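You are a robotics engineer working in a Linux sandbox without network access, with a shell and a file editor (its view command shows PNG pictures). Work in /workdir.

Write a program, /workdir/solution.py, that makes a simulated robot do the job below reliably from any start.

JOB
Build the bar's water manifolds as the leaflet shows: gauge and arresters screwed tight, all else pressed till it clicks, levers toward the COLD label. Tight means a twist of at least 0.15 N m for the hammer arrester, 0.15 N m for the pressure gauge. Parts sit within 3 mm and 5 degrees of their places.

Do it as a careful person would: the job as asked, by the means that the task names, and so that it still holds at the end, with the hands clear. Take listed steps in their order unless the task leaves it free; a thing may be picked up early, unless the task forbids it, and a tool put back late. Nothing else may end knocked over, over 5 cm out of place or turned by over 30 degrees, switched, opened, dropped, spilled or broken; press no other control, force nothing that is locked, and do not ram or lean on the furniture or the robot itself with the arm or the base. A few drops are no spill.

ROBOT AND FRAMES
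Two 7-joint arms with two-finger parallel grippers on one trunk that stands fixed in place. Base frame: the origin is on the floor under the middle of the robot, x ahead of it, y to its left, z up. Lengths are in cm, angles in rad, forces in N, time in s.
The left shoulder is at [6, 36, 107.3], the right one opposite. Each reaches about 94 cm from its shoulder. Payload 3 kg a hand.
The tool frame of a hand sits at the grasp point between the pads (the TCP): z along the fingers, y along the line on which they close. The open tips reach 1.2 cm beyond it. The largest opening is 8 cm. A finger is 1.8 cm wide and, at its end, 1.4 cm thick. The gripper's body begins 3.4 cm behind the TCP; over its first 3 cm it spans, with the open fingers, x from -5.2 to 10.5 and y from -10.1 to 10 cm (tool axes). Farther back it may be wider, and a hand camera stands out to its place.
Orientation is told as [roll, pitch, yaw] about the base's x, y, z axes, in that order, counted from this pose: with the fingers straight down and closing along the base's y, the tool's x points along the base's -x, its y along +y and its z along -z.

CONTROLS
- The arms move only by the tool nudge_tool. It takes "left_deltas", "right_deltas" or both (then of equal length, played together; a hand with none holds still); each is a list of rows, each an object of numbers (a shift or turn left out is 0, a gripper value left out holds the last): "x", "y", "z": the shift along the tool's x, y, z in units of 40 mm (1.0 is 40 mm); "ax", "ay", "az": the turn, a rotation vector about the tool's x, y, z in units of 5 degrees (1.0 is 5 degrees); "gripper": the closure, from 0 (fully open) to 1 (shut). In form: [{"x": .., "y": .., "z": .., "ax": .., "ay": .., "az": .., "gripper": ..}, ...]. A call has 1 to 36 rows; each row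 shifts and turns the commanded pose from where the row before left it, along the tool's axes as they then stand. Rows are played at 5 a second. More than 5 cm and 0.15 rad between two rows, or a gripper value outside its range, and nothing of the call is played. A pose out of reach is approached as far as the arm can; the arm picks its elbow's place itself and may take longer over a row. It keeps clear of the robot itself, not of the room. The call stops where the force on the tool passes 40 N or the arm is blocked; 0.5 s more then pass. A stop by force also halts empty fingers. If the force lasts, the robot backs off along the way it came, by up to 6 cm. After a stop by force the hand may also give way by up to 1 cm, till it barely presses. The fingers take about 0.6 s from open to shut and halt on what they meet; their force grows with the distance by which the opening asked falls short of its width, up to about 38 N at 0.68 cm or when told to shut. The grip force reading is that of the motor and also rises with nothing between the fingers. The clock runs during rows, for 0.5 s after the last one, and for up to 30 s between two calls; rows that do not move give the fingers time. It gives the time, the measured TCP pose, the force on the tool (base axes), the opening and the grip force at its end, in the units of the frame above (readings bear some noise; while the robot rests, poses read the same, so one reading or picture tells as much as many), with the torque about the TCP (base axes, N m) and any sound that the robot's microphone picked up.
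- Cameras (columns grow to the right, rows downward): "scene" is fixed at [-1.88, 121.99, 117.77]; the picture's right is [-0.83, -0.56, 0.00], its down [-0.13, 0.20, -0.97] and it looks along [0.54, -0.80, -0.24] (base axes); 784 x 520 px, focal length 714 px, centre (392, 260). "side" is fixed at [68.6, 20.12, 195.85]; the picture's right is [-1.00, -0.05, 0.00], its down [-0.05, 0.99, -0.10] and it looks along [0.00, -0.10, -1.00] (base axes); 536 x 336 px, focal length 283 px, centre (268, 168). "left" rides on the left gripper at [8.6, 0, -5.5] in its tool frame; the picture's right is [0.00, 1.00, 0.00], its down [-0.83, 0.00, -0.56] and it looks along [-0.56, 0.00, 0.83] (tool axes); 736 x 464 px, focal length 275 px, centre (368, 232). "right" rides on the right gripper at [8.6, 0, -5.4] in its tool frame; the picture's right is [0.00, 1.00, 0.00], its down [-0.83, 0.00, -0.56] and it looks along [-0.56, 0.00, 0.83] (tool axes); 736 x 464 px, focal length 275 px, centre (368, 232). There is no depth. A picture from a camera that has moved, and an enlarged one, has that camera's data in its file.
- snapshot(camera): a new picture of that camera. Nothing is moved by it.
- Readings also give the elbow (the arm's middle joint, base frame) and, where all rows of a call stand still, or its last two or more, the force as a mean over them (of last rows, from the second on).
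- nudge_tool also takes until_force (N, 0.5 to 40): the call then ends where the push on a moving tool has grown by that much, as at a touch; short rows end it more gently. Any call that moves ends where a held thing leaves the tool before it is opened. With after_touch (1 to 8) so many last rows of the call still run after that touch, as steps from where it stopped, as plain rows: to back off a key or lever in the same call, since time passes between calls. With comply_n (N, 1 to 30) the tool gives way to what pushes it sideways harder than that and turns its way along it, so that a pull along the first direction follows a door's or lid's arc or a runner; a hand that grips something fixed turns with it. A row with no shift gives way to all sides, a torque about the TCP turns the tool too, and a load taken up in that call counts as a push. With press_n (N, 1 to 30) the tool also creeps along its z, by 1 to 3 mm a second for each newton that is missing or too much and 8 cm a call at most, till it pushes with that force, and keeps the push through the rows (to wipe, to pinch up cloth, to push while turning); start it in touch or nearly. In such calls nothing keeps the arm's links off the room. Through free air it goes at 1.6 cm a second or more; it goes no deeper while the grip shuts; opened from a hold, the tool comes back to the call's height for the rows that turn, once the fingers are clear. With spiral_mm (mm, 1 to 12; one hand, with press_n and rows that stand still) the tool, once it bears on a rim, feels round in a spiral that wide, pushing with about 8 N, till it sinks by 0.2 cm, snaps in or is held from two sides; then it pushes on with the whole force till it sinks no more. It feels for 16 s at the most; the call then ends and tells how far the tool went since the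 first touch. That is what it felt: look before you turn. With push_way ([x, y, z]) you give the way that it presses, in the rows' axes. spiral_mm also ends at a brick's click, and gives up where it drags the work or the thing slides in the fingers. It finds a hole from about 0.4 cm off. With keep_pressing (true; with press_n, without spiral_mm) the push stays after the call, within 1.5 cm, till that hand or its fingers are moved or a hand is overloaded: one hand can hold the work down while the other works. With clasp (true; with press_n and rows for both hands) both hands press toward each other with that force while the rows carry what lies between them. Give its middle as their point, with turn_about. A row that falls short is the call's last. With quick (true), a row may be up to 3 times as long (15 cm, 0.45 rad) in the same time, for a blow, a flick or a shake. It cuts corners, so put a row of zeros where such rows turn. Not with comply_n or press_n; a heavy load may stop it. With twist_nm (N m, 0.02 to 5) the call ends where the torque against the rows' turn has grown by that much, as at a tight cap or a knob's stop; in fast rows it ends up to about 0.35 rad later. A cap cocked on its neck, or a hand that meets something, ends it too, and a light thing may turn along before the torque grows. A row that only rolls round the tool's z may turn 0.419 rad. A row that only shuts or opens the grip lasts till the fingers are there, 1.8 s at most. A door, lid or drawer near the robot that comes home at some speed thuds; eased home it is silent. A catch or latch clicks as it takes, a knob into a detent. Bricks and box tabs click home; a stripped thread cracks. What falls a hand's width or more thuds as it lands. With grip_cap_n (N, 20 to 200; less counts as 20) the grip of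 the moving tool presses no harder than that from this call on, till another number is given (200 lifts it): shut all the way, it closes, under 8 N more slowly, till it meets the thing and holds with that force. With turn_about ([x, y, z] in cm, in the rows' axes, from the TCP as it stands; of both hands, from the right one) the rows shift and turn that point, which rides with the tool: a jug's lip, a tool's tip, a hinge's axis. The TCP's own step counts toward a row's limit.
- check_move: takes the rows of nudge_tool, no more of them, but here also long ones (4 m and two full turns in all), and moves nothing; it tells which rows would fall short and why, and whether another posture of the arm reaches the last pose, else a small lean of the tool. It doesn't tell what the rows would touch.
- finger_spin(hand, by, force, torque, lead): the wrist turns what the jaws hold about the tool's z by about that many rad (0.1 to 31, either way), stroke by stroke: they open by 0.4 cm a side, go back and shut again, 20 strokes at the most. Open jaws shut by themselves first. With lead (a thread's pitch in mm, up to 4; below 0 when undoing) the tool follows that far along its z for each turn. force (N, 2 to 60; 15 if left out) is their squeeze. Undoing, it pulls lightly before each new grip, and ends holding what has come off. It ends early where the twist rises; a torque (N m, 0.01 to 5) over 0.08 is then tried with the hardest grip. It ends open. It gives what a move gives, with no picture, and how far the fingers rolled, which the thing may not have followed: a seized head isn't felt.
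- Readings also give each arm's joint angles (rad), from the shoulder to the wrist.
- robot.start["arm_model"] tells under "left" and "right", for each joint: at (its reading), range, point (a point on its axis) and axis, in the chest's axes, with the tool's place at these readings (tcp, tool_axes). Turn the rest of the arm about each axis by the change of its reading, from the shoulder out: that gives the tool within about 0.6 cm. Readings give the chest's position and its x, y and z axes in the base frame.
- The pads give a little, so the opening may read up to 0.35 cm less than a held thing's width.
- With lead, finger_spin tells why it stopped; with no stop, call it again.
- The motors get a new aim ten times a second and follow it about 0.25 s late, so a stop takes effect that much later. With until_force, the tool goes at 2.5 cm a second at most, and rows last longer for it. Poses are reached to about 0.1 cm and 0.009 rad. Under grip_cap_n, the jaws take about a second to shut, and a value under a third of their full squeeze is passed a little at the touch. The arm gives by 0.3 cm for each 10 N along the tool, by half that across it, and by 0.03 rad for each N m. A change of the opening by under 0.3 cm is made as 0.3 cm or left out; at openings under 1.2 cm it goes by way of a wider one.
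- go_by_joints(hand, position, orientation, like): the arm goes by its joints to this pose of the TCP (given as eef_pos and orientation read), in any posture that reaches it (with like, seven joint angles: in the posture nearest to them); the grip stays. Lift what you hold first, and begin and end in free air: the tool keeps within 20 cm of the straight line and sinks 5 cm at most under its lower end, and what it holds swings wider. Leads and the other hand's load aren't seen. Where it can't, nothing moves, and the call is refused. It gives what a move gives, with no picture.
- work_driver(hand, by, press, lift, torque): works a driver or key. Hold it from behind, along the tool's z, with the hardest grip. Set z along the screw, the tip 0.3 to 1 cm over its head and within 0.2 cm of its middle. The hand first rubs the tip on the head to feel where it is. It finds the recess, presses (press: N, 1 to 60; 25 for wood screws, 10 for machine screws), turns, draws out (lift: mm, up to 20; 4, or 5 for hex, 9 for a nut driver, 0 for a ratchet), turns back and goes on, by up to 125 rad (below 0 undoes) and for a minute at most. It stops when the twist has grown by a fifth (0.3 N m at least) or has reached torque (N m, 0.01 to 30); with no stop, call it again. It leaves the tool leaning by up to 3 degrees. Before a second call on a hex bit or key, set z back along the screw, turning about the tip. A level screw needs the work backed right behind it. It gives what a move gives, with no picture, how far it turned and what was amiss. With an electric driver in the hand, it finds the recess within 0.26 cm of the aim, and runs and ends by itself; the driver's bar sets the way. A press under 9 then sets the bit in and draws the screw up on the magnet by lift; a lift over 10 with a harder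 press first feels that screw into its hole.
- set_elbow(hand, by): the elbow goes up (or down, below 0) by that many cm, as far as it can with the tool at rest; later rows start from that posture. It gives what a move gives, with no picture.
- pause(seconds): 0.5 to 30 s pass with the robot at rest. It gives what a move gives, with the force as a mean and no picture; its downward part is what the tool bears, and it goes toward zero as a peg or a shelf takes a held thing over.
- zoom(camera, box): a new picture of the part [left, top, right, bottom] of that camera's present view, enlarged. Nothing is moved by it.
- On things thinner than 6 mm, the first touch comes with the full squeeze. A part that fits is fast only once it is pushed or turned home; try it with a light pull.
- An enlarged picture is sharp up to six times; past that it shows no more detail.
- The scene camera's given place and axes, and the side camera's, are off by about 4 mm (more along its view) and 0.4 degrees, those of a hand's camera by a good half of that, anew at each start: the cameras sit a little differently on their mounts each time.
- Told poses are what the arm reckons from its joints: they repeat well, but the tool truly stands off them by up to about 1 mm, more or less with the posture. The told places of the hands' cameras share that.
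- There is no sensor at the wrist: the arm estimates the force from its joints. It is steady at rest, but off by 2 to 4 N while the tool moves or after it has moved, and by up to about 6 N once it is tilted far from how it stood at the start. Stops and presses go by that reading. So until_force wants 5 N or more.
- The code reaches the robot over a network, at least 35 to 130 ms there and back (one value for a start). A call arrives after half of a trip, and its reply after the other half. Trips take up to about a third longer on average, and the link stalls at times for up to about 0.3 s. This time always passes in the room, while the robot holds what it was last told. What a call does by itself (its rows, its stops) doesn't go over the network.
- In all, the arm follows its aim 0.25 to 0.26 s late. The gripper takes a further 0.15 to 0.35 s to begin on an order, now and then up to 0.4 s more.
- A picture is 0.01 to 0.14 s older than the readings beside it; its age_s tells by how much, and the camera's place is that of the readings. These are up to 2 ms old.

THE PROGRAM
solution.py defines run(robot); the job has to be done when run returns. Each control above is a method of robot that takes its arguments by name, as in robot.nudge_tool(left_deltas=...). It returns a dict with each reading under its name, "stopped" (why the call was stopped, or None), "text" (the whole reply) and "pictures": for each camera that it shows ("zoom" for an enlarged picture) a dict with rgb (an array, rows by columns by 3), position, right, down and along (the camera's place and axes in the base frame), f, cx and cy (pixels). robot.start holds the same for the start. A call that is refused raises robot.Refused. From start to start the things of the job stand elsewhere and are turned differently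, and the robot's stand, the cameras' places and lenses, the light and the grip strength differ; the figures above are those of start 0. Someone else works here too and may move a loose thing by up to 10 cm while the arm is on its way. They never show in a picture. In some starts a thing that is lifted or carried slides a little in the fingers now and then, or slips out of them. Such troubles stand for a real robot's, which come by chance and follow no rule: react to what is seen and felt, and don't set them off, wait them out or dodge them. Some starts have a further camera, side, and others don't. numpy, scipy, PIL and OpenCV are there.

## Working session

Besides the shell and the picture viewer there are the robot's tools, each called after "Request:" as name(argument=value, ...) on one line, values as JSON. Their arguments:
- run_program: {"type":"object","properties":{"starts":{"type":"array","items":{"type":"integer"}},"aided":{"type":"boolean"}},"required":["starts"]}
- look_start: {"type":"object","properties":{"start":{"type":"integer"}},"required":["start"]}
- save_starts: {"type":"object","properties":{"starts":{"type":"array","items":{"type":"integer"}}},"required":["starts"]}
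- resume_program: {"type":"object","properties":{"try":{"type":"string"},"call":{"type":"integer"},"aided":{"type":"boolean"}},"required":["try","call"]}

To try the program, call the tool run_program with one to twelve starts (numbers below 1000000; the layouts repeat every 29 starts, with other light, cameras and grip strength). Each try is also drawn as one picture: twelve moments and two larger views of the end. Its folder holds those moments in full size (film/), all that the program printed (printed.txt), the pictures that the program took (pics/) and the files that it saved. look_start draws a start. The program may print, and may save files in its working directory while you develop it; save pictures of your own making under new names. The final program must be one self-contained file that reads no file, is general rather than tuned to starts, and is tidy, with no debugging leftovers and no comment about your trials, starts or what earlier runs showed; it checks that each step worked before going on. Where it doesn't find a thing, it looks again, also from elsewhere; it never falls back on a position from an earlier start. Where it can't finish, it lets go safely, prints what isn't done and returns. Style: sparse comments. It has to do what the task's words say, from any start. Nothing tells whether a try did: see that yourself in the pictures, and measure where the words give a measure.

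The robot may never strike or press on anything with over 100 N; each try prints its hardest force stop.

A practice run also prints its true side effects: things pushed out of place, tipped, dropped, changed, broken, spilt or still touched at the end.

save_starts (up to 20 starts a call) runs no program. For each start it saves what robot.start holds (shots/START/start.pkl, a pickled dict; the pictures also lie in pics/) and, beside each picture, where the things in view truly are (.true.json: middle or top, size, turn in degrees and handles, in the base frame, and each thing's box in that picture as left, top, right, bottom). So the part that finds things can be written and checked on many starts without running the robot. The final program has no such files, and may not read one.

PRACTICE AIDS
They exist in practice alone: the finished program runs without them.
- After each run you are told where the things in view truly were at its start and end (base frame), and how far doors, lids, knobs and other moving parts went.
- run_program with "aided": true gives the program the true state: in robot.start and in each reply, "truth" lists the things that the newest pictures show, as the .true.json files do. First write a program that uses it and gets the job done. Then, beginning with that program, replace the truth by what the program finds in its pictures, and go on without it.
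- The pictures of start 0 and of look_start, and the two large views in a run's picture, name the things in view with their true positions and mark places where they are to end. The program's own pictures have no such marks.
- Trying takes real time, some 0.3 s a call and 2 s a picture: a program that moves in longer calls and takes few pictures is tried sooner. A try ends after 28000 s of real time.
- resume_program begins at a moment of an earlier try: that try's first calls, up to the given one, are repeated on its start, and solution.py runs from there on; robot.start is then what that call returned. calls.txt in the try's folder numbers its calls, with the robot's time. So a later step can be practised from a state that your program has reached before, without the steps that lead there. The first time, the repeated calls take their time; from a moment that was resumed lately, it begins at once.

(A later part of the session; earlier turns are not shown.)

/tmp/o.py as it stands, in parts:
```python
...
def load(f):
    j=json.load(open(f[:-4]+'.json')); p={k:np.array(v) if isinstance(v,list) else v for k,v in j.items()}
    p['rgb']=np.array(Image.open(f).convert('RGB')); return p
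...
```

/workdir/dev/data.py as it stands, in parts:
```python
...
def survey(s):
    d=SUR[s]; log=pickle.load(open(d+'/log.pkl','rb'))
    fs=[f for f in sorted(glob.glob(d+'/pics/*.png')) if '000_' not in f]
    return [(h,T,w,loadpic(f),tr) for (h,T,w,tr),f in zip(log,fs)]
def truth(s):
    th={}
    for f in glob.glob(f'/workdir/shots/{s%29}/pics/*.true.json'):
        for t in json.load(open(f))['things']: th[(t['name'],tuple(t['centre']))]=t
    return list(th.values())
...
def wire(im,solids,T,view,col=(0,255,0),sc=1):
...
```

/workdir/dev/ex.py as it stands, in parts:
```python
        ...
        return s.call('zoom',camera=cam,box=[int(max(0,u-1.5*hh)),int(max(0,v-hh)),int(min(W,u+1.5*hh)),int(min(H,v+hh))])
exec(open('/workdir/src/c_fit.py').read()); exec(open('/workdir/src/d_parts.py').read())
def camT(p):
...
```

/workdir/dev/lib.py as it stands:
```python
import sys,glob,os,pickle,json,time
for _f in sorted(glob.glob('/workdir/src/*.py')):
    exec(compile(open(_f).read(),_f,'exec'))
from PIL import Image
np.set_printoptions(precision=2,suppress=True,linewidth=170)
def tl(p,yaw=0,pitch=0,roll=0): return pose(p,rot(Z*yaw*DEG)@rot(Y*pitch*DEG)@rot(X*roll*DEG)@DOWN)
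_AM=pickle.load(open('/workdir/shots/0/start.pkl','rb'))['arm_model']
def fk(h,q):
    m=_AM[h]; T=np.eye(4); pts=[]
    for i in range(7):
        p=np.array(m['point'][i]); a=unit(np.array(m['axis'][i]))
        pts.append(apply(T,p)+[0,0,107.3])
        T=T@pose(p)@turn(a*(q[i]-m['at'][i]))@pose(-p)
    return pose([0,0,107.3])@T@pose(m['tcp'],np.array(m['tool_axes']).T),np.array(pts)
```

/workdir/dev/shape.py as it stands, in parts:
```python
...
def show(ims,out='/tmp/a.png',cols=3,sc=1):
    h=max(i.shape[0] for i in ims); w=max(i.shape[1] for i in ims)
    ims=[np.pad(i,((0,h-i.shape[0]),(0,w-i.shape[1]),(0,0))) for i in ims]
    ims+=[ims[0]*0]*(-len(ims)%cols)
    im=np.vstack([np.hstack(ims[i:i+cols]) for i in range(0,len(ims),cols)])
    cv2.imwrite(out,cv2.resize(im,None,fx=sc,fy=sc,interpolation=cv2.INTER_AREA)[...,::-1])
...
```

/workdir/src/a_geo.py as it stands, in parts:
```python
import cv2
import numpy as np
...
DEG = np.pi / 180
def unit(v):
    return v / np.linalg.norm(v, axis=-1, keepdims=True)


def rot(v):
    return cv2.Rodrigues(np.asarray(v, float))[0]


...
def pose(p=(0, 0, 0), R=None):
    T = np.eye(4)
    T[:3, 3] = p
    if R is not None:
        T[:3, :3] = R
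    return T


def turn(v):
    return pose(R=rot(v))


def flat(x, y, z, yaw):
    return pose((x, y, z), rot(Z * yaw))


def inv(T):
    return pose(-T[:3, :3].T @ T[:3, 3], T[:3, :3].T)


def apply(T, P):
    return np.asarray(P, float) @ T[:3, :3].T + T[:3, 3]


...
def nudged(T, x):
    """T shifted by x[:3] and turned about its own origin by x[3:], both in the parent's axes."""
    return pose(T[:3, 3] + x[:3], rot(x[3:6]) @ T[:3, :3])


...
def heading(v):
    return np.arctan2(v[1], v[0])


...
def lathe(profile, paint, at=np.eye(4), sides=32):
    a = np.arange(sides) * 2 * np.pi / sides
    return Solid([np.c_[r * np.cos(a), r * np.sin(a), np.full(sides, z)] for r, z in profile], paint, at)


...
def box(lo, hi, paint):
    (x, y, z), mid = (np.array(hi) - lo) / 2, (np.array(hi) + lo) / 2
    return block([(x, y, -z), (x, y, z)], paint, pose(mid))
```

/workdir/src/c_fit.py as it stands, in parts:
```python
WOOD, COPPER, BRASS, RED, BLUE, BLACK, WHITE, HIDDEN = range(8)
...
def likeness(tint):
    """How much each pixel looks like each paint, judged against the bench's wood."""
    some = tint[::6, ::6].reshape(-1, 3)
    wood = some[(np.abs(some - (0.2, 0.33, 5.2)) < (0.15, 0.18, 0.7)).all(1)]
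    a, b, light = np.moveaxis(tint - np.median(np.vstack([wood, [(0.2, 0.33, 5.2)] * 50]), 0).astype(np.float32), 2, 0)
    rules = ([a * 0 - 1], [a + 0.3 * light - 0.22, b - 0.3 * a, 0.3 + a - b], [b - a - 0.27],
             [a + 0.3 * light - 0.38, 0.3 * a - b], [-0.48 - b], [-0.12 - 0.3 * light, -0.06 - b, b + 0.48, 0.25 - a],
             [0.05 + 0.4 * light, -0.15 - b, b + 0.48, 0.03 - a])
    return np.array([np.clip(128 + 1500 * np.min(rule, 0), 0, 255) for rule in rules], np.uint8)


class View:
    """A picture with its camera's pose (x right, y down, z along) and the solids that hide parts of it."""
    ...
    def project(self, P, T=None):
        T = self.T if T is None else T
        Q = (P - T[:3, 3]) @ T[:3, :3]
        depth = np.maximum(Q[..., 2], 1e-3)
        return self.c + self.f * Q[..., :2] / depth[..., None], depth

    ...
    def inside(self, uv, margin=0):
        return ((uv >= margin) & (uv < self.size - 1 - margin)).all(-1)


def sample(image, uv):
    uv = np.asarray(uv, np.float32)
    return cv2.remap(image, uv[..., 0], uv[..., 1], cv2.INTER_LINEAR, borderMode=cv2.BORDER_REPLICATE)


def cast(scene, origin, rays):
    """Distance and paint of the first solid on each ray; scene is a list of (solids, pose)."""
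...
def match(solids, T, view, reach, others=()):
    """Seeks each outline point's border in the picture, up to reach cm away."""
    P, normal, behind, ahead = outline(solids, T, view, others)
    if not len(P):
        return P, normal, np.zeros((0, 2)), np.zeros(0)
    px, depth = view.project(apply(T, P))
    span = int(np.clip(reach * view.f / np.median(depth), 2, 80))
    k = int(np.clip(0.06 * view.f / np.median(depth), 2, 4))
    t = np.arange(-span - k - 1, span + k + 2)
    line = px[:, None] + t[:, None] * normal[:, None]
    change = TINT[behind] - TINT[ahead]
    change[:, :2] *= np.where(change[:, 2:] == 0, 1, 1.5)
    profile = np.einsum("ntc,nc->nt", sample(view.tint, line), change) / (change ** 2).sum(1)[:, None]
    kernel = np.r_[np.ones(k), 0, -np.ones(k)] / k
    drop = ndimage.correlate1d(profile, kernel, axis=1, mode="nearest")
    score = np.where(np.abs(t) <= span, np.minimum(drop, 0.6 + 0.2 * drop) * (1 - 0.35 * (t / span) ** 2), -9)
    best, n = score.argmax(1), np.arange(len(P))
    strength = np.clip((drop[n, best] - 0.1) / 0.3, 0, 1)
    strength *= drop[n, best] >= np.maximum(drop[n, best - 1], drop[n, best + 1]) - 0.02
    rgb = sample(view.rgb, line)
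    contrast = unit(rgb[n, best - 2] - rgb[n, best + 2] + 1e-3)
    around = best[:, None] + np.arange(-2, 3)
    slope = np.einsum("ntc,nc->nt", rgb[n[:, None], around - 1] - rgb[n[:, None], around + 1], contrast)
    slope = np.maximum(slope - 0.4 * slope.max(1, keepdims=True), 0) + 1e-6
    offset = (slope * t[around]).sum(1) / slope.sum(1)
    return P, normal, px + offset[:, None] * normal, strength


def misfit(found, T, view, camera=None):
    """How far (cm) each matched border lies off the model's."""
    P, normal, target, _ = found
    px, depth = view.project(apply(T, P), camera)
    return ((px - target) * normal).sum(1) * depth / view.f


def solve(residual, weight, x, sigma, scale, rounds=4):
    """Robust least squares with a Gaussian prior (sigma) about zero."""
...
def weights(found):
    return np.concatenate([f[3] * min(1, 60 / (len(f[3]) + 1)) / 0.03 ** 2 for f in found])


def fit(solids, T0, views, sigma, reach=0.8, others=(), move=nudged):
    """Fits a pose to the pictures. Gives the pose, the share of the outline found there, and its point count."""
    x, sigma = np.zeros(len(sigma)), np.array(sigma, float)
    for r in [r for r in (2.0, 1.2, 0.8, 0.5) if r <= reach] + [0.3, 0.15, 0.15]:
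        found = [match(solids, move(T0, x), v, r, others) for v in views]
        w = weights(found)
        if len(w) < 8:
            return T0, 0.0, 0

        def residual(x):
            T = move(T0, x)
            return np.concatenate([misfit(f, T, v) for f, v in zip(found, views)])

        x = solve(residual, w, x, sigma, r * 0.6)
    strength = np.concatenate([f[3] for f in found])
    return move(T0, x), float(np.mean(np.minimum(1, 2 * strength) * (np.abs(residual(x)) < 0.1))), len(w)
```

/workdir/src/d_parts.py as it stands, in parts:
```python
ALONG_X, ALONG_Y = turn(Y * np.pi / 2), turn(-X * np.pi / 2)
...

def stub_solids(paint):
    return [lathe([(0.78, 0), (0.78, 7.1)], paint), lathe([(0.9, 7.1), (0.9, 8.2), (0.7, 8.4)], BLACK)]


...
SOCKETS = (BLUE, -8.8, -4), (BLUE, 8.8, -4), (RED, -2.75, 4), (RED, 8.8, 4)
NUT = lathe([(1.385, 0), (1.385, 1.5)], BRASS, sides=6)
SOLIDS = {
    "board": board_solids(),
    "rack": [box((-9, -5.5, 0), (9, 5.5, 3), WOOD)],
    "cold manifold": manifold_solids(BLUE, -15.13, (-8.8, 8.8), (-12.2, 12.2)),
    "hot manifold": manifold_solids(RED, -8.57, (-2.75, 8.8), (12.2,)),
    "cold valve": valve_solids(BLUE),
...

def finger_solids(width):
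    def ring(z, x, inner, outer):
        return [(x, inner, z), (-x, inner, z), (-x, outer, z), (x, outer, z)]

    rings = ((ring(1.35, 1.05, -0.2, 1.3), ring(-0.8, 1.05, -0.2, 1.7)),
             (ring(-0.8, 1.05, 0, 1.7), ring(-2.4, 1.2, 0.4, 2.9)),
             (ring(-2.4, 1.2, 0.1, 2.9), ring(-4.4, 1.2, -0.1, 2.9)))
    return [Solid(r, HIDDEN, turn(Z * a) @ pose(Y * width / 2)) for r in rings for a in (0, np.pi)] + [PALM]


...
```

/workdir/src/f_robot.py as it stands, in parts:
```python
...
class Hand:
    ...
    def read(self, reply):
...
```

View /tmp/a.png

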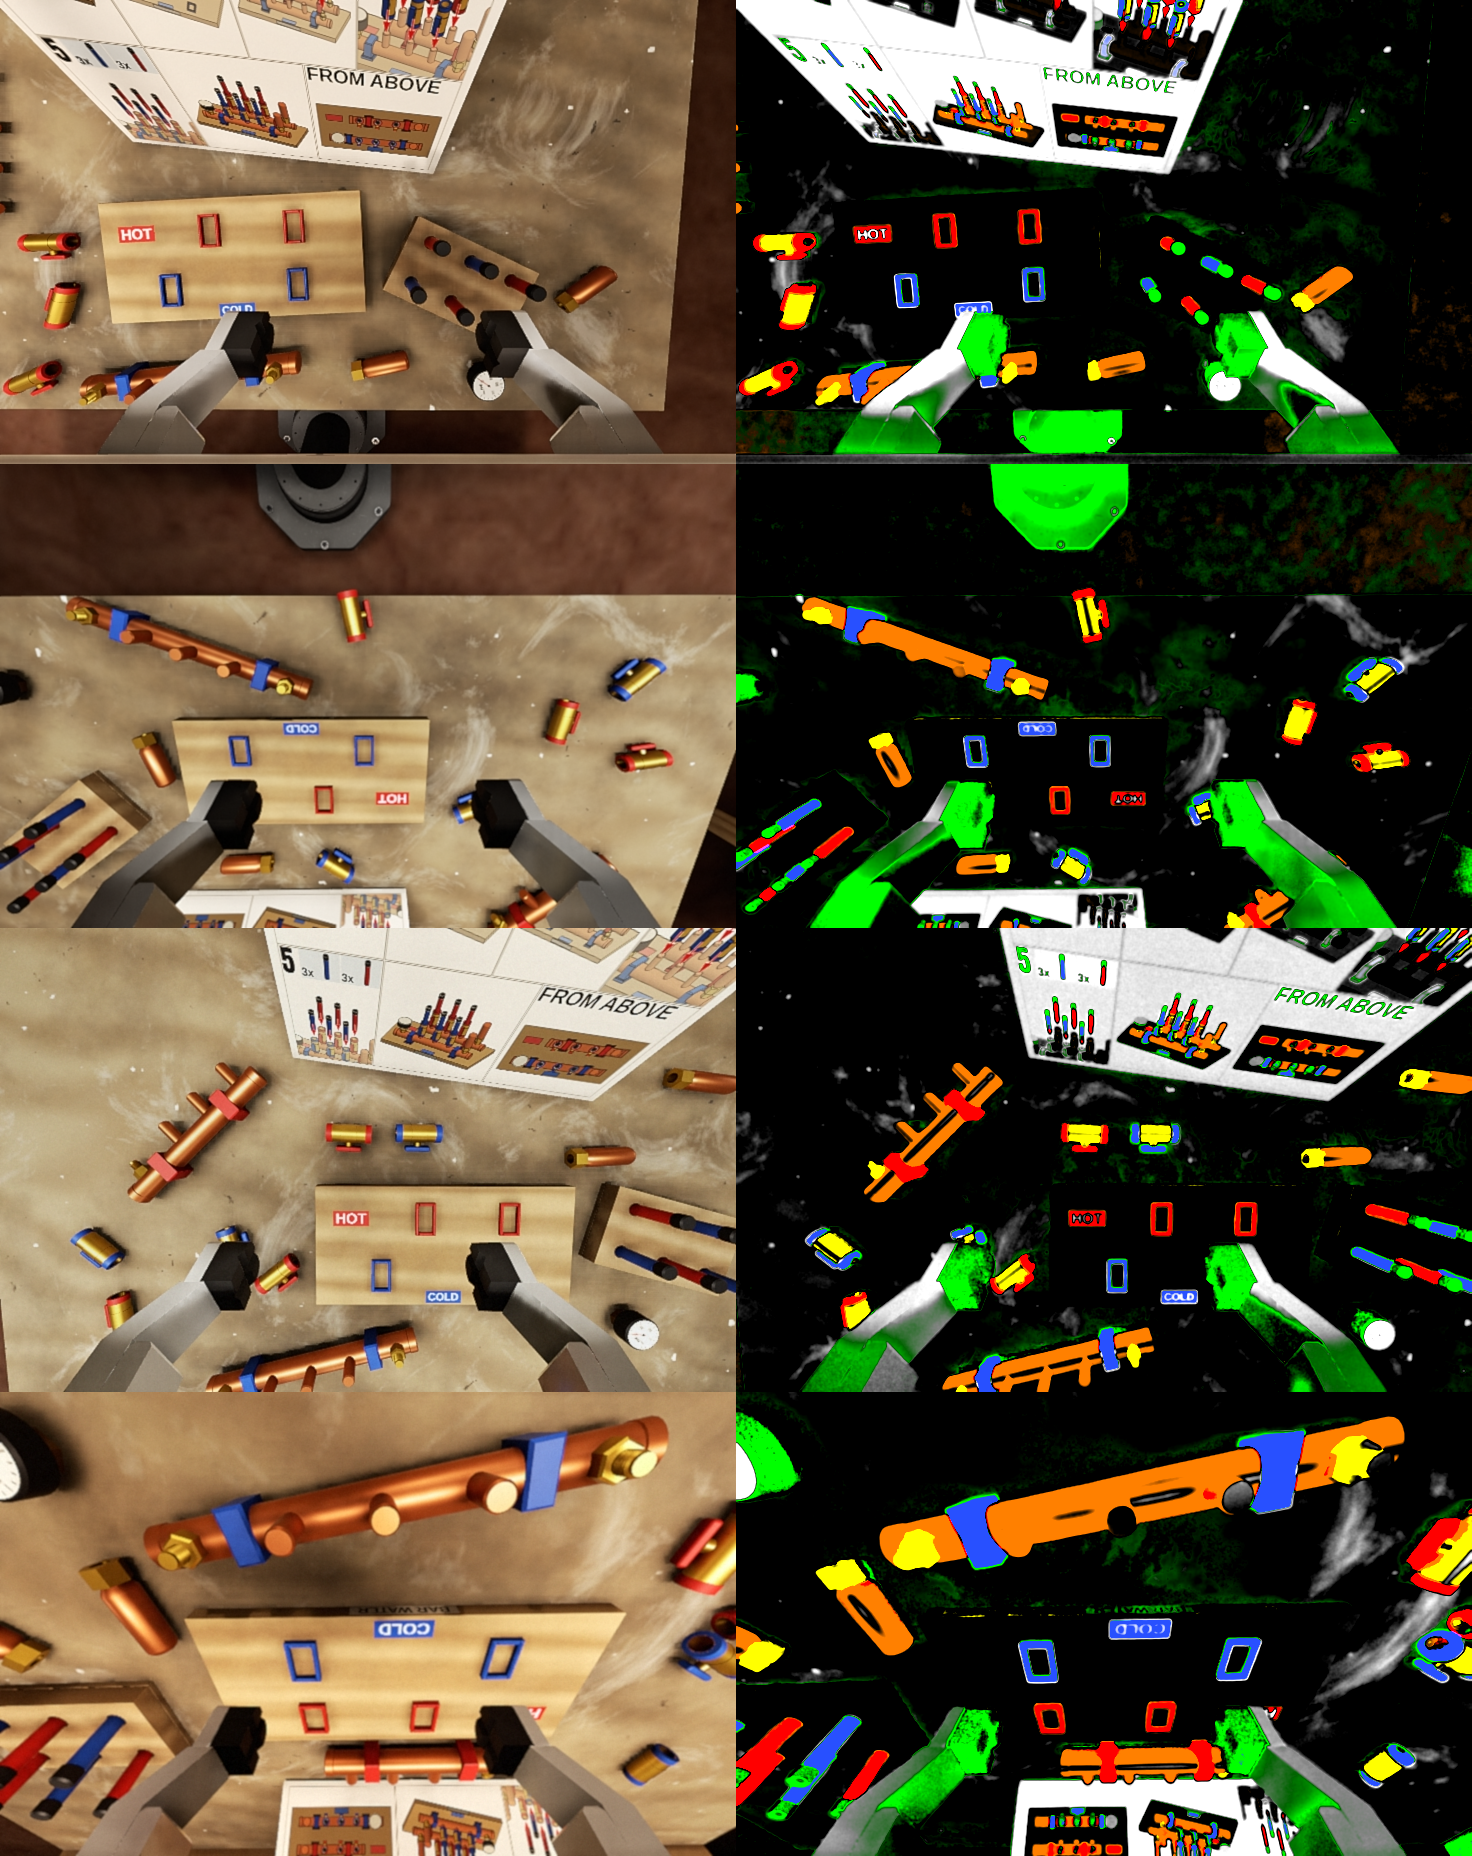

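```bash
cd /workdir; python - <<'EOF'
s=open('src/d_parts.py').read()
s=s.replace('''    "rack": [box''','''    "leaflet": [box((0, -21, 0), (0.1, 21, 30), WHITE)],
    "rack": [box''')
s=s.replace('''

def finger_solids''','''VALVE_LYING = pose(Z * 1.25) @ turn(-X * 14 * DEG) @ ALONG_X @ turn(Z * 0)
RESTS = {
    "leaflet": [pose(Z * 0.8) @ turn(Y * 30 * DEG)],
    "board": [np.eye(4)],
    "manifold": [np.eye(4)] + [pose(Z * 1.8) @ turn(X * s * np.pi / 2) for s in (1, -1)],
    "valve": [VALVE_LYING, pose(Z * 3.05)],
    "stub": [pose(Z * 0.8), np.eye(4), pose(Z * 0.8) @ ALONG_X],
    "arrester": [pose(Z * 1.28) @ ALONG_X @ turn(Z * np.pi / 6), np.eye(4)],
    "gauge": [np.eye(4), pose(Z * 2.3) @ ALONG_X, pose(Z * 3.74) @ turn(X * np.pi)],
}


def finger_solids''').replace(" @ turn(Z * 0)","")
open('src/d_parts.py','w').write(s)
EOF
cat > src/e_find.py <<'EOF'
@lru_cache
def surface(kind, pitch):
    """Points on a part's outside with their paints, as seen from six sides."""
    corners = np.vstack([s.v for s in SOLIDS[kind]])
    lo, hi, points, paints = corners.min(0), corners.max(0), [], []
    for axis, side in product(range(3), (-1, 1)):
        ticks = [np.linspace(a + 0.02, b - 0.02, int((b - a) / pitch) + 2) for a, b in zip(lo, hi)]
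        ticks[axis] = [0]
        eye = (lo + hi) / 2 + side * 3000 * np.eye(3)[axis]
        rays = unit(np.stack(np.meshgrid(*ticks), -1).reshape(-1, 3) - eye)
        depth, paint = cast([(SOLIDS[kind], np.eye(4))], eye, rays)
        hit = np.isfinite(depth)
        points.append(eye + rays[hit] * depth[hit, None])
        paints.append(paint[hit])
    return np.vstack(points), np.concatenate(paints)


@lru_cache
def probes(kind, most):
    points, paints = surface(kind, 1.0 if kind == "leaflet" else 0.25)
    order = np.random.default_rng(0).permutation(len(points))
    chosen = np.concatenate([order[paints[order] == p][:most] for p in range(COPPER, HIDDEN)])
    return points[chosen], paints[chosen]


class Thing:
    def __init__(self, kind, T):
        self.kind, self.family, self.solids, self.T = kind, kind.split()[-1], SOLIDS[kind], T


def scene_of(things):
    return [(t.solids, t.T) for t in things]


def on_bench(T, x):
    return nudged(T, np.array([x[0], x[1], 0, 0, 0, x[2]]))


class Evidence:
    """For level grids above the bench: how much the pictures agree that each cell bears a paint."""

    def __init__(self, views, lo, hi, cell):
        self.lo, self.cell, self.views, self.levels = np.array(lo), cell, views, {}
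        self.shape = np.ceil((hi - self.lo) / cell).astype(int)
        self.open = [np.ones(v.size[::-1], np.uint8) for v in views]
        for view, mask in zip(views, self.open):
            for solids, T in view.hiders:
                for s in solids:
                    cv2.fillConvexPoly(mask, cv2.convexHull(view.project(apply(T, s.v))[0].astype(np.int32)), 0)

    def layer(self, paint, z):
        if (paint, z) not in self.levels:
            cells = np.moveaxis(np.indices(self.shape), 0, 2) * self.cell + self.lo
            cells, total, count = np.dstack([cells, np.full(self.shape, z)]).astype(np.float32), 0, 0.15
            for view, mask in zip(self.views, self.open):
                uv, depth = view.project(cells)
                weight = sample(mask, uv) * view.inside(uv) * np.clip(depth, 0, 1) * (30 / np.maximum(depth, 30)) ** 2
                total, count = total + weight * sample(view.like[paint], uv) / 255, count + weight
            self.levels[paint, z] = (total / count).astype(np.float32)
        return self.levels[paint, z]

    def poses(self, kind, rest, count):
        """The likeliest (score, pose) of a part that rests this way."""
        points, paints = probes(kind, 60 if kind == "leaflet" else 24)
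        share = 1 / np.bincount(paints)[paints] / len(set(paints))
        points = apply(rest, points)
        middle = np.r_[(points.min(0) + points.max(0))[:2] / 2, 0]
        points = points - middle
        radius = np.linalg.norm(points[:, :2], axis=1).max()
        pad, (rows, columns) = int(radius / self.cell) + 2, self.shape
        keys = list(zip(paints, np.round(points[:, 2] / self.cell / 2) * self.cell * 2))
        layers = {key: np.pad(self.layer(*key), pad) for key in set(keys)}
        yaws = np.linspace(0, 2 * np.pi, int(np.clip(3 * radius / self.cell, 4, 150)), endpoint=False)
        best, best_yaw = np.zeros(self.shape, np.float32), np.zeros(self.shape)
        for yaw in yaws:
            score = np.zeros_like(best)
            offsets = np.round(points @ rot(Z * yaw).T / self.cell).astype(int) + pad
            for key, w, (i, j, _) in zip(keys, share, offsets):
                cv2.scaleAdd(layers[key][i:i + rows, j:j + columns], w, score, score)
            best_yaw[score > best] = yaw
            best = np.maximum(best, score)
        peaks = np.argwhere((best == ndimage.maximum_filter(best, 7)) & (best > 0.12))
        peaks = sorted(map(tuple, peaks), key=lambda p: -best[p])[:count]
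        return [(best[p], flat(*self.lo + np.array(p) * self.cell, 0, best_yaw[p]) @ pose(-middle) @ rest) for p in peaks]


def agreement(kind, T, views, others=()):
    """How well the pictures show the part's paints where it should be seen, and how much of it is in view."""
    points = apply(T, probes(kind, 90)[0])
    total, count = np.zeros(8), np.zeros(8)
    for view in views:
        uv = view.project(points)[0]
        uv = uv[view.inside(uv)]
        if len(uv):
            rays, eye = view.rays(uv), view.T[:3, 3]
            depth, paint = cast([(SOLIDS[kind], T)], eye, rays)
            shown = (depth < cast([*others, *view.hiders], eye, rays)[0]) & (paint != HIDDEN) & (paint != WOOD)
            u, v = np.round(uv[shown]).astype(int).T
            weight = np.minimum(1, 30 / depth[shown]) ** 2
            total += np.bincount(paint[shown], weight * view.like[paint[shown], v, u] / 255, 8)
            count += np.bincount(paint[shown], weight, 8)
    weight = np.minimum(count, 30)
    return weight @ (total / (count + 1e-9)) / (weight.sum() + 1e-9), count.sum() / len(points)


def overlaps(kind, T, thing):
    points = apply(inv(thing.T) @ T, probes(kind, 90)[0])
    return np.mean(np.any([(points @ s.n.T < s.d + 0.2).all(1) for s in thing.solids], 0)) > 0.15


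def search(kind, evidence, others, rests, count=1):
    """Up to count parts of a kind that the pictures show clear of the other things, as (score, Thing)."""
    views, scene, found = evidence.views, scene_of(others), []
    guesses = sorted((g for rest in rests for g in evidence.poses(kind, rest, 16)), key=lambda g: -g[0])
    guesses = [T for _, T in guesses if not any(overlaps(kind, T, t) for t in others)]
    for T in guesses[:count + 4]:
        if agreement(kind, T, views, scene)[0] > 0.25:
            T, quality, _ = fit(SOLIDS[kind], T, views, (1, 1, 0.2), 2 * evidence.cell, scene, on_bench)
            match_score, seen = agreement(kind, T, views, scene)
            if match_score > 0.45 and seen > 0.15:
                found.append((match_score + quality / 2, Thing(kind, T)))
    kept = []
    for score, thing in sorted(found, key=lambda f: -f[0]):
        if not any(overlaps(kind, thing.T, t) for _, t in kept):
            kept.append((score, thing))
    return kept[:count]
EOF
sed -i 's/^import cv2$/from functools import lru_cache\nfrom itertools import product\n\nimport cv2/' src/a_geo.py
cat > /tmp/t.py <<'EOF'
exec(open('/workdir/dev/data.py').read())
BENCH=74
for s in map(int,sys.argv[1:]):
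    S=survey(s); V=[View(p,hiders=[(finger_solids(w),T)]) for h,T,w,p,tr in S]
    far=[V[i] for i in (0,1,5,6,7,8,12,13)]
    th=[]; t0=time.time(); out=[]
    for kind,n in (('leaflet',1),('board',1),('cold manifold',1),('hot manifold',1),('cold stub',3),('hot stub',3),('gauge',1),('arrester',2),('cold valve',3),('hot valve',3)):
        t=time.time()
        if kind in('leaflet','board'): E=Evidence(far,(36,-70),(112,80),.4) if kind=='board' else Evidence(far,(60,-60),(130,60),1.)
        R=RESTS[kind.split()[-1]]; R=R[:1] if 'manif' not in kind else R
        r=search(kind,E,th,[pose(Z*BENCH)@x for x in R],n+1)
        th+=[x for _,x in r[:n]]
        out.append('%s %s (%.1fs)'%(kind,' '.join('%.2f'%x for x,_ in r),time.time()-t))
    print(s,'; '.join(out),'total %.1f'%(time.time()-t0))
    ims=[]
    for i in (5,12,1,8):
        im=S[i][3]['rgb'].copy()
        for t in th: wire(im,t.solids,t.T,V[i])
        ims.append(im)
    Image.fromarray(np.vstack([np.hstack(ims[:2]),np.hstack(ims[2:])])).save('/tmp/a.png')
EOF
OMP_NUM_THREADS=1 python /tmp/t.py 0 14
```

```text
0 leaflet 0.83 0.77 (0.3s); board 0.73 (0.3s); cold manifold 0.84 (1.4s); hot manifold 0.94 (0.9s); cold stub  (0.7s); hot stub 0.56 0.55 (0.5s); gauge 0.70 0.59 (0.5s); arrester 0.74 0.69 0.49 (0.5s); cold valve 0.80 0.78 0.76 (0.5s); hot valve 0.78 0.77 0.76 (0.3s) total 5.8
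14 leaflet 0.80 0.73 (0.3s); board 0.70 (0.3s); cold manifold 0.78 (1.4s); hot manifold 0.82 (1.1s); cold stub 0.57 (0.7s); hot stub 0.59 (0.6s); gauge 0.73 0.55 (0.6s); arrester 0.88 0.76 0.50 (0.6s); cold valve 0.78 0.54 (0.6s); hot valve 0.88 0.77 0.72 (0.4s) total 6.5
```

View /tmp/a.png

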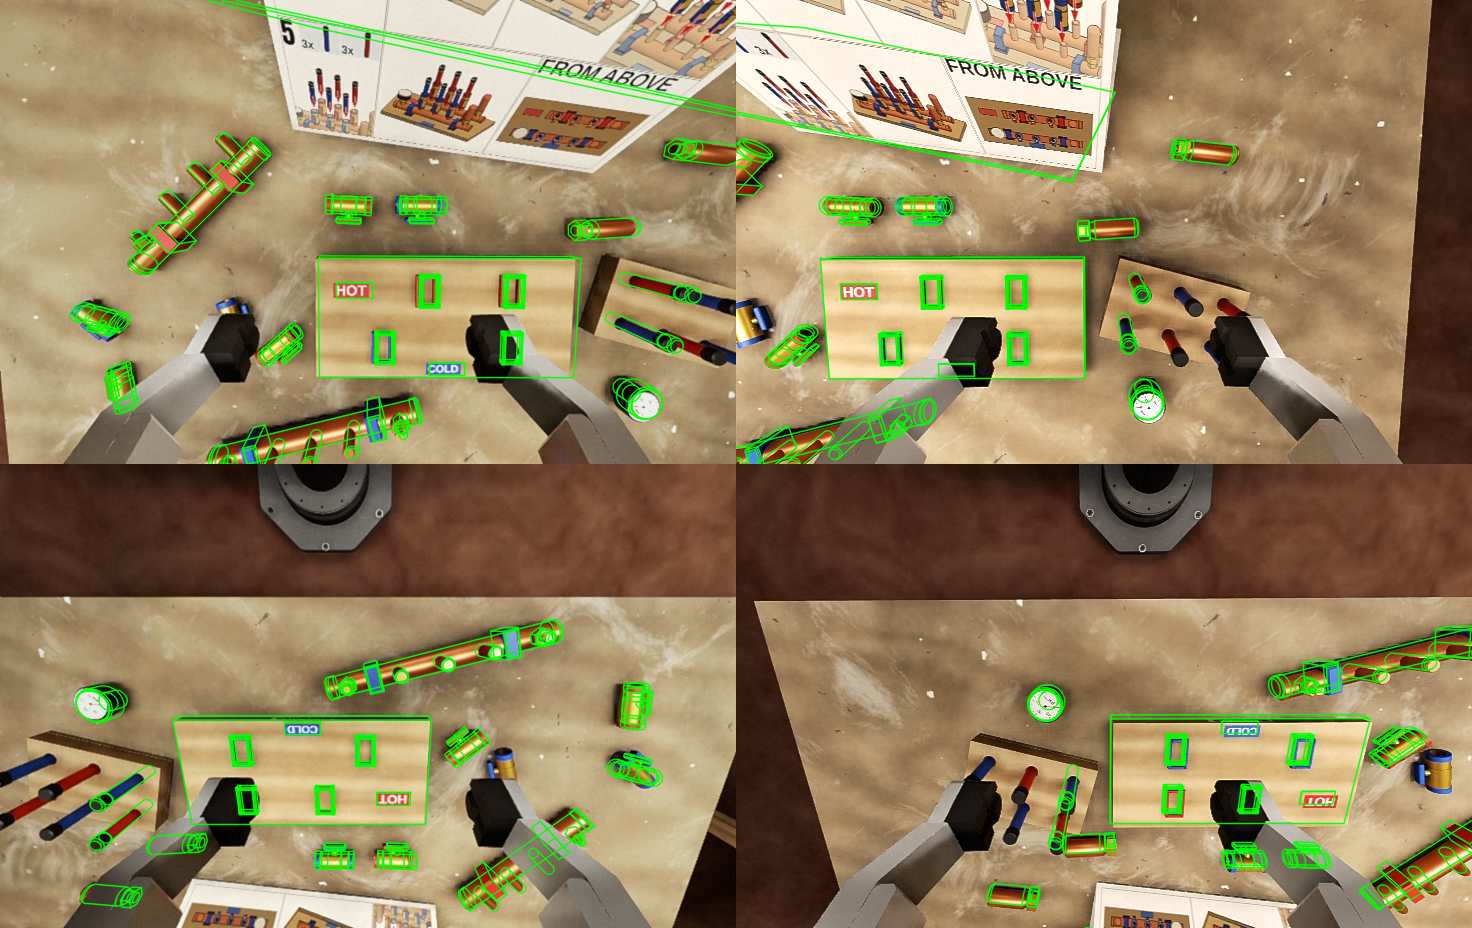

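```bash
cd /workdir; python - <<'EOF'
s=open('src/d_parts.py').read()
s=s.replace('''def stub_solids(paint):
    return [lathe([(0.78, 0), (0.78, 7.1)], paint), lathe([(0.9, 7.1), (0.9, 8.2), (0.7, 8.4)], BLACK)]
''','''def stub_solids(paint, at=np.eye(4)):
    return [lathe([(0.78, 0), (0.78, 7.1)], paint, at), lathe([(0.9, 7.1), (0.9, 8.2), (0.7, 8.4)], BLACK, at)]
''')
s=s.replace('''NUT = lathe''','''HOLES = [(BLUE if (i + j) % 2 else RED, pose((6 * i - 6, 6 * j - 3, 0.8))) for i in range(3) for j in range(2)]
RACK = box((-9, -5.5, 0), (9, 5.5, 3), WOOD)
NUT = lathe''')
s=s.replace('''    "rack": [box((-9, -5.5, 0), (9, 5.5, 3), WOOD)],''','''    "rack": [RACK],
    "full rack": [RACK] + [s for paint, at in HOLES for s in stub_solids(paint, at)],''')
s=s.replace('''"leaflet": [box((0, -21, 0), (0.1, 21, 30), WHITE)],''','''"leaflet": [box((0, -21, 0), (0.1, 21, 30), WHITE), box((0.05, -23, -0.9), (0.15, 23, 30), WOOD)],''')
s=s.replace('''    "board": [np.eye(4)],
''','''    "board": [np.eye(4)],
    "rack": [np.eye(4)],
''')
open('src/d_parts.py','w').write(s)
s=open('src/c_fit.py').read()
s=s.replace('''    rules = ([a * 0 - 1], [a + 0.3 * light - 0.22,''','''    rules = ([a + 0.3 * light - 0.22,''')
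s=s.replace('''    return np.array([np.clip(128 + 1500 * np.min(rule, 0), 0, 255) for rule in rules], np.uint8)''','''    like = [np.clip(128 + 1500 * np.min(rule, 0), 0, 255).astype(np.uint8) for rule in rules]
    return np.array([255 - np.max(like, 0), *like])''')
open('src/c_fit.py','w').write(s)
s=open('src/e_find.py').read()
s=s.replace('''    points, paints = surface(kind, 1.0 if kind == "leaflet" else 0.25)
    order = np.random.default_rng(0).permutation(len(points))
    chosen = np.concatenate([order[paints[order] == p][:most] for p in range(COPPER, HIDDEN)])
''','''    points, paints = surface(kind, 0.25, kind in ("leaflet", "board", "full rack"))
    order = np.random.default_rng(0).permutation(len(points))
    first = WOOD if kind == "leaflet" else COPPER
    chosen = np.concatenate([order[paints[order] == p][:most] for p in range(first, HIDDEN)])
''')
s=s.replace('''def surface(kind, pitch):''','''def surface(kind, pitch, upright):''')
s=s.replace('''    for axis, side in product(range(3), (-1, 1)):
''','''    for axis, side in product(range(3), (-1, 1)):
        if upright and (axis, side) in ((2, -1), (0, 1)):
            continue
''')
s=s.replace('''int(np.clip(3 * radius / self.cell, 4, 150)), endpoint=False)
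''','''int(np.clip(4 * radius / self.cell, 4, 150)), endpoint=False)
        yaws = yaws[np.cos(yaws) > 0.6] if kind == "leaflet" else yaws
''')
s+='''

def calibrate(views, things):
    """Fits both cameras' true seats (views: a list for each) along with the places of the things that they show."""
    every = [(k, v) for k, own in enumerate(views) for v in own]
    start, x = [t.T for t in things], np.zeros(12 + 3 * len(things))
    sigma = np.r_[np.tile([0.2, 0.2, 0.3, 0.005, 0.005, 0.005], 2), np.tile([1, 1, 0.1], len(things))]

    def unpack(x):
        return [nudged(np.eye(4), m) for m in x[:12].reshape(2, 6)], [on_bench(T, d) for T, d in zip(start, x[12:].reshape(-1, 3))]

    def residual(x):
        mounts, poses = unpack(x)
        cameras = {v: v.told @ mounts[k] for k, v in every}
        return np.concatenate([misfit(f, poses[i], v, cameras[v]) for i, v, f in found])

    for reach in 0.7, 0.35, 0.2:
        found = [(i, v, match(t.solids, t.T, v, reach, scene_of(things[:i] + things[i + 1:])))
                 for i, t in enumerate(things) for _, v in every]
        found = [f for f in found if len(f[2][0]) > 15]
        x = solve(residual, weights([f for _, _, f in found]), x, sigma, reach * 0.5, 3)
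        mounts, poses = unpack(x)
        for k, v in every:
            v.T = v.told @ mounts[k]
        for thing, T in zip(things, poses):
            thing.T = T
    return mounts
'''
open('src/e_find.py','w').write(s)
s=open('src/c_fit.py').read()
s=s.replace('''    return P, normal, px + offset[:, None] * normal, strength
''','''    return P, normal, px + offset[:, None] * normal, strength, 0.02 + 0.3 * depth / view.f
''').replace('''        return P, normal, np.zeros((0, 2)), np.zeros(0)''','''        return P, normal, np.zeros((0, 2)), np.zeros(0), np.zeros(0)''')
s=s.replace("P, normal, target, _ = found","P, normal, target = found[:3]")
s=s.replace('''f[3] * min(1, 60 / (len(f[3]) + 1)) / 0.03 ** 2 for f in found''','''f[3] * min(1, 60 / (len(f[3]) + 1)) / f[4] ** 2 for f in found''')
s=s.replace('''    strength = np.concatenate([f[3] for f in found])
    return move(T0, x), float(np.mean(np.minimum(1, 2 * strength) * (np.abs(residual(x)) < 0.1))), len(w)''','''    strength, error = (np.concatenate([f[i] for f in found]) for i in (3, 4))
    return move(T0, x), float(np.mean(np.minimum(1, 2 * strength) * (np.abs(residual(x)) < 3 * error))), len(w)''')
open('src/c_fit.py','w').write(s)
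EOF
cat > /tmp/t.py <<'EOF'
exec(open('/workdir/dev/data.py').read())
BENCH=74
for s in map(int,sys.argv[1:]):
    S=survey(s); V=[View(p,hiders=[(finger_solids(w),T)]) for h,T,w,p,tr in S]
    far=[V[i] for i in (0,1,5,6,7,8,12,13)]
    th=[]; t0=time.time(); out=[]
    for kind,n in (('leaflet',1),('board',1),('cold manifold',1),('hot manifold',1),('full rack',1),('gauge',1),('arrester',2),('cold valve',3),('hot valve',3)):
        t=time.time()
        if kind=='gauge':
            m=calibrate([V[:7],V[7:]],th[1:]); out.append('cal %.1fs'%(time.time()-t)); t=time.time()
        if kind in('leaflet','board','gauge'): E=Evidence(far,(36,-70),(112,80),.4) if kind!='leaflet' else Evidence(far,(60,-60),(130,60),1.)
        R=RESTS[kind.split()[-1]]; R=R[:1] if 'manif' not in kind else R
        r=search(kind,E,th,[pose(Z*BENCH)@x for x in R],n+1)
        th+=[x for _,x in r[:n]]
        out.append('%s %s'%(kind[0]+kind.split()[-1][0],' '.join('%.2f'%x for x,_ in r))+(' MISSING' if len(r)<n else ''))
    print(s,'; '.join(out),'total %.1f'%(time.time()-t0))
    pickle.dump(([(t.kind,t.T) for t in th],m),open(f'/workdir/dev/found{s}.pkl','wb'))
    ims=[]
    for i in (5,12,1,8):
        im=S[i][3]['rgb'].copy()
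        for t in th: wire(im,t.solids,t.T,V[i])
        ims.append(im)
    Image.fromarray(np.vstack([np.hstack(ims[:2]),np.hstack(ims[2:])])).save('/tmp/a%d.png'%s)
EOF
export OMP_NUM_THREADS=1 OPENBLAS_NUM_THREADS=1; (python /tmp/t.py 0 1 2 3 9 10 11 12 > /tmp/o1 2>&1 &  python /tmp/t.py 14 15 16 17 18 20 21 22 > /tmp/o2 2>&1; wait); cat /tmp/o1 /tmp/o2
```

```text
0 ll  MISSING; bb 0.77; cm 0.91; hm 1.00; fr 0.76; cal 0.4s; gg 0.99 0.57; aa 1.06 1.00 0.53; cv 1.06 1.06 1.05; hv 1.10 1.07 1.03 total 7.8
1 ll  MISSING; bb 0.96; cm 0.89; hm 1.01; fr 0.76; cal 0.4s; gg 0.87 0.58; aa 0.97 0.94 0.56; cv 0.99 0.99 0.95; hv 1.01 0.95 0.94 total 7.9
2 ll  MISSING; bb 0.70; cm 0.87; hm 0.88; fr 0.78; cal 0.4s; gg 1.01 0.55; aa 0.96 0.87 0.52; cv 1.06 1.06 1.01; hv 1.12 1.06 1.03 total 7.4
3 ll  MISSING; bb 0.95; cm 1.02; hm 1.00; fr 0.79; cal 0.4s; gg 0.94 0.56; aa 1.07 0.99 0.51; cv 1.10 1.07 1.07; hv 1.14 1.11 1.11 total 7.8
9 ll  MISSING; bb 0.87; cm 0.83; hm 1.08; fr 0.69; cal 0.4s; gg 0.93 0.57; aa 1.02 0.97 0.53; cv 1.02 0.99 0.98; hv 1.04 0.98 0.98 total 7.5
10 ll  MISSING; bb 0.73; cm 0.84; hm 0.85; fr 0.81; cal 0.4s; gg 1.08 0.56; aa 1.12 0.97 0.57; cv 1.10 1.05 0.66; hv 1.10 1.10 1.07 total 7.9
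11 ll  MISSING; bb 0.86; cm 0.93; hm 0.96; fr 0.72; cal 0.5s; gg 0.94 0.52; aa 0.98 0.97 0.51; cv 1.03 1.01 0.71; hv 1.07 1.07 1.03 total 8.1
12 ll  MISSING; bb 0.77; cm 0.87; hm 0.94; fr 0.73; cal 0.5s; gg 1.02 0.56; aa 1.12 1.00 0.51; cv 1.10 1.05 0.94; hv 1.06 1.05 0.68 total 8.0
14 ll  MISSING; bb 0.79; cm 0.80; hm 0.87; fr 0.69; cal 0.4s; gg 0.87 0.54; aa 1.07 0.99 0.52; cv 1.01 0.96 0.91; hv 1.08 1.01 1.00 total 7.5
15 ll  MISSING; bb 0.76; cm 0.91; hm 1.03; fr 0.81; cal 0.4s; gg 1.02 0.58; aa 1.08 1.08; cv 1.12 1.06 1.06; hv 1.12 1.09 1.08 total 7.5
16 ll  MISSING; bb 0.73; cm 0.76; hm 0.96; fr 0.62; cal 0.4s; gg 0.84 0.50; aa 1.03 1.00 0.52; cv 1.01 0.97 0.96; hv 1.05 1.04 1.02 total 7.6
17 ll  MISSING; bb 0.88; cm 0.98; hm 1.00; fr 0.83; cal 0.4s; gg 1.01 0.58; aa 1.09 1.04 0.52; cv 1.08 1.06 1.04; hv 1.07 1.06 1.04 total 7.6
18 ll 0.52; bb 0.85; cm 0.89; hm 1.01; fr  MISSING; cal 0.5s; gg 0.96 0.65; aa 0.95 0.91 0.52; cv 1.08 1.07 1.03; hv 1.11 1.06 1.05 total 7.3
20 ll  MISSING; bb 0.96; cm 1.08; hm 0.99; fr 0.91; cal 0.5s; gg 0.82; aa 1.05 1.04 0.55; cv 1.07 1.03 0.96; hv 1.08 1.04 1.04 total 8.0
21 ll  MISSING; bb 0.89; cm 0.94; hm 0.87; fr 0.68; cal 0.5s; gg 1.00 0.58; aa 1.08 1.02 0.55; cv 1.05 1.05 0.91; hv 1.04 1.02 0.99 total 7.8
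22 ll  MISSING; bb 0.82; cm 0.90; hm 1.00; fr 0.74; cal 0.4s; gg 0.96 0.58; aa 1.03 0.98 0.51; cv 1.10 1.06 1.04; hv 1.10 1.10 1.09 total 7.6
```

```bash
cd /workdir; cat > /tmp/t3.py <<'EOF'
exec(open('/workdir/dev/data.py').read())
for s in (0,14):
    S=survey(s); V=[View(p,hiders=[(finger_solids(w),T)]) for h,T,w,p,tr in S]
    far=[V[i] for i in (0,1,5,6,7,8,12,13)]
    E=Evidence(far,(60,-60),(130,60),1.)
    for sc,T in E.poses('leaflet',pose(Z*74)@RESTS['leaflet'][0],3):
        T2,q,n=fit(SOLIDS['leaflet'],T,far,(1,1,.2),2,(),on_bench)
        print(round(sc,2),T[:3,3],heading(T[:3,1])/DEG-90,agreement('leaflet',T,far),T2[:3,3],heading(T2[:3,1])/DEG-90,q,n)
for s in (10,11,12):
    S=survey(s); th,m=pickle.load(open(f'/workdir/dev/found{s}.pkl','rb'))
    V=[View(p,m[h=='right'],hiders=[(finger_solids(w),T)]) for h,T,w,p,tr in S]
    far=[V[i] for i in (0,1,5,6,7,8,12,13)]
    E=Evidence(far,(36,-70),(112,80),.4); k='hot valve' if s==12 else 'cold valve'
    print([(t['centre'],t['yaw']) for t in truth(s) if t['name']==k])
    for sc,T in E.poses(k,pose(Z*74)@RESTS['valve'][0],5): print('  ',round(sc,2),T[:3,3],heading(T[:3,1])/DEG)
EOF
python /tmp/t3.py
```

```text
0.52 [84.03  3.37 74.8 ] -18.750000000000014 (np.float64(0.27850006004388994), np.float64(0.7783853411278828)) [83.58  3.53 74.8 ] -17.940600912668444 0.06918142329741084 907
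0.52 [77.64 -1.   74.8 ] 0.0 (np.float64(0.14277902867404177), np.float64(0.935708495853183)) [78.03 -0.25 74.8 ] -0.1504018896970507 0.10523870398618512 1419
0.51 [ 76.78 -17.44  74.8 ] 11.25 (np.float64(0.09307626120039093), np.float64(0.9525941411926927)) [ 76.3  -17.82  74.8 ] 11.75293988764308 0.05580836807134832 1061
0.53 [77.64 10.   74.8 ] 0.0 (np.float64(0.13006771122178165), np.float64(0.9945931320266457)) [78.48  9.69 74.8 ] -1.5338252952659133 0.09350351062955528 1169
0.52 [78.64  3.   74.8 ] 0.0 (np.float64(0.17084957377665405), np.float64(0.8747697816768678)) [78.67  2.14 74.8 ] -0.15552565585949196 0.2237604952989348 820
0.5 [78.64 -4.   74.8 ] 0.0 (np.float64(0.14053927182525028), np.float64(0.8600318465120453)) [78.59 -3.18 74.8 ] -0.6039358645916053 0.18420822956878358 1020
[([56.1, 24.2, 75.1], -139.0), ([60.0, 52.0, 75.1], -115.0), ([50.9, 44.5, 75.1], 26.0)]
   0.61 [60.28 52.58 75.25] -115.71428571428571
   0.6 [49.98 44.32 75.25] 48.85714285714284
   0.59 [56.86 24.84 75.25] -136.28571428571428
   0.37 [47.31 36.97 75.25] 100.28571428571428
   0.35 [47.98 23.12 75.25] 48.85714285714284
[([65.1, 37.7, 75.1], 108.0), ([59.1, 45.5, 75.1], 19.0), ([87.3, 46.5, 75.1], 116.0)]
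   0.61 [58.19 45.4  75.25] 17.99999999999999
   0.56 [87.53 45.85 75.25] 120.85714285714286
   0.54 [65.3  36.8  75.25] 141.42857142857142
   0.35 [87.18 19.52 75.25] 48.85714285714284
   0.34 [50.97 30.54 75.25] -12.857142857142867
[([72.5, 24.7, 75.1], -18.0), ([61.3, 25.7, 75.1], -55.0), ([85.4, 38.9, 75.1], 36.0)]
   0.58 [71.76 25.51 75.25] 7.714285714285703
   0.57 [60.82 26.52 75.25] -54.000000000000014
   0.56 [84.38 38.32 75.25] 48.85714285714284
   0.34 [57.37 33.3  75.25] 151.71428571428572
   0.33 [47.14 21.44 75.25] -84.85714285714286
```

```bash
cd /workdir; python - <<'EOF'
s=open('src/e_find.py').read()
old=s[:s.index('class Thing:')]
new='''def scan(solids, T, pitch, ways):
    """The points and paints that parallel rays meet on the solids from each of these ways."""
    points, paints = [], []
    for way in unit(np.array(ways, float)):
        frame = rot(unit(np.cross(Z, way + (1e-6, 0, 0))) * np.arccos(way[2]))
        corners = apply(T, np.vstack([s.v for s in solids])) @ frame
        lo, hi = corners.min(0), corners.max(0)
        ticks = [np.linspace(a + 0.02, b - 0.02, int((b - a) / pitch) + 2) for a, b in zip(lo[:2], hi[:2])]
        eye = frame @ ((lo + hi) / 2 + 3000 * Z)
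        rays = unit(np.stack(np.meshgrid(*ticks, hi[2]), -1).reshape(-1, 3) @ frame.T - eye)
        depth, paint = cast([(solids, T)], eye, rays)
        points.append(eye + rays[depth < np.inf] * depth[depth < np.inf, None])
        paints.append(paint[depth < np.inf])
    return np.vstack(points), np.concatenate(paints)


def choose(kind, points, paints, most):
    order = np.random.default_rng(0).permutation(len(points))
    chosen = np.concatenate([order[paints[order] == p][:most] for p in range(kind != "leaflet", HIDDEN)])
    return points[chosen], paints[chosen]


@lru_cache
def surface(kind, pitch=0.25):
    return scan(SOLIDS[kind], np.eye(4), pitch, [X, -X, Y, -Y, Z, -Z])


@lru_cache
def probes(kind):
    return choose(kind, *surface(kind), 90)[0]


'''
s=s.replace(old,new)
old=s[s.index('        points, paints = probes(kind, 60'):s.index('        middle = ')]
s=s.replace(old,'''        ways = [Z] + [2 * Z + d for d in (X, -X, Y, -Y)] * (kind != "leaflet")
        points, paints = choose(kind, *scan(SOLIDS[kind], rest, self.cell, ways), 32)
''')
old=s[s.index('        keys = list(zip'):s.index('        yaws = np.linspace')]
s=s.replace(old,'''        keys = list(zip(paints, np.round((points[:, 2] - 0.2) / self.cell) * self.cell))
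        layers = {key: np.pad(self.layer(*key), pad) for key in set(keys)}
''')
old=s[s.index('            score = np.zeros_like(best)'):s.index('            best_yaw[score')]
s=s.replace(old,'''            sums = {paint: np.zeros_like(best) for paint in set(paints)}
            for key, (i, j, _) in zip(keys, np.round(points @ rot(Z * yaw).T / self.cell).astype(int) + pad):
                sums[key[0]] += layers[key][i:i + rows, j:j + columns]
            score = np.prod([total / np.sum(paints == paint) + 0.05 for paint, total in sums.items()], 0)
''')
s=s.replace("        peaks = np.argwhere((best == ndimage.maximum_filter(best, 7)) & (best > 0.12))","        best = best ** (1 / len(sums))\n        peaks = np.argwhere((best == ndimage.maximum_filter(best, 7)) & (best > 0.22))")
s=s.replace("probes(kind, 90)[0]","probes(kind)")
s=s.replace("astype(np.float32), 0, 0.15","astype(np.float32), 0.012, 0.1")
open('src/e_find.py','w').write(s)
EOF
python /tmp/t3.py
```

```text
0.55 [80.26 -0.83 74.8 ] -11.489361702127653 (np.float64(0.19580504460098463), np.float64(1.5480741494550825)) [80.19 -0.85 74.8 ] -12.979889034247122 0.10673749197925382 1041
0.54 [ 80.2  -10.35  74.8 ] -7.659574468085125 (np.float64(0.18729866812378881), np.float64(1.4897853660778355)) [ 80.12 -10.2   74.8 ] -6.828978487145264 0.05429267874582438 1000
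0.54 [81.2   2.65 74.8 ] -7.659574468085125 (np.float64(0.19724483692773281), np.float64(1.4725733741814397)) [80.89  2.53 74.8 ] -6.692392080267979 0.05110789140313022 852
0.53 [81.17  2.13 74.8 ] -3.8297872340425414 (np.float64(0.21714995401206139), np.float64(1.4621389434364223)) [81.26  1.12 74.8 ] -2.368442852246673 0.05812674824914697 823
0.52 [82.57  3.55 74.8 ] 15.319148936170222 (np.float64(0.23067026890030642), np.float64(1.4036806406279458)) [82.78  4.14 74.8 ] 16.17332157942856 0.06071875987711399 957
0.51 [84.65 17.69 74.8 ] -22.978723404255348 (np.float64(0.21795097471246663), np.float64(1.3264910430232106)) [84.6  17.12 74.8 ] -25.440579262852935 0.08933549935472407 836
[([56.1, 24.2, 75.1], -139.0), ([60.0, 52.0, 75.1], -115.0), ([50.9, 44.5, 75.1], 26.0)]
   0.79 [50.2  44.2  75.25] 17.99999999999999
   0.79 [56.53 24.75 75.25] -146.57142857142856
   0.76 [60.27 52.57 75.25] -115.71428571428571
   0.32 [53.78 11.34 75.25] -12.857142857142867
   0.28 [ 57.4  -11.    75.25] 162.0
[([65.1, 37.7, 75.1], 108.0), ([59.1, 45.5, 75.1], 19.0), ([87.3, 46.5, 75.1], 116.0)]
   0.73 [65.31 36.98 75.25] 100.28571428571428
   0.73 [58.2  45.   75.25] 17.99999999999999
   0.72 [87.82 46.21 75.25] 110.57142857142857
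   0.32 [54.98 15.74 75.25] -12.857142857142867
   0.29 [58.6  -6.6  75.25] 162.0
[([72.5, 24.7, 75.1], -18.0), ([61.3, 25.7, 75.1], -55.0), ([85.4, 38.9, 75.1], 36.0)]
   0.8 [60.83 26.11 75.25] -54.000000000000014
   0.77 [71.82 24.65 75.25] -23.142857142857153
   0.74 [84.71 38.41 75.25] 38.57142857142856
   0.35 [83.22  1.12 75.25] 131.14285714285714
```

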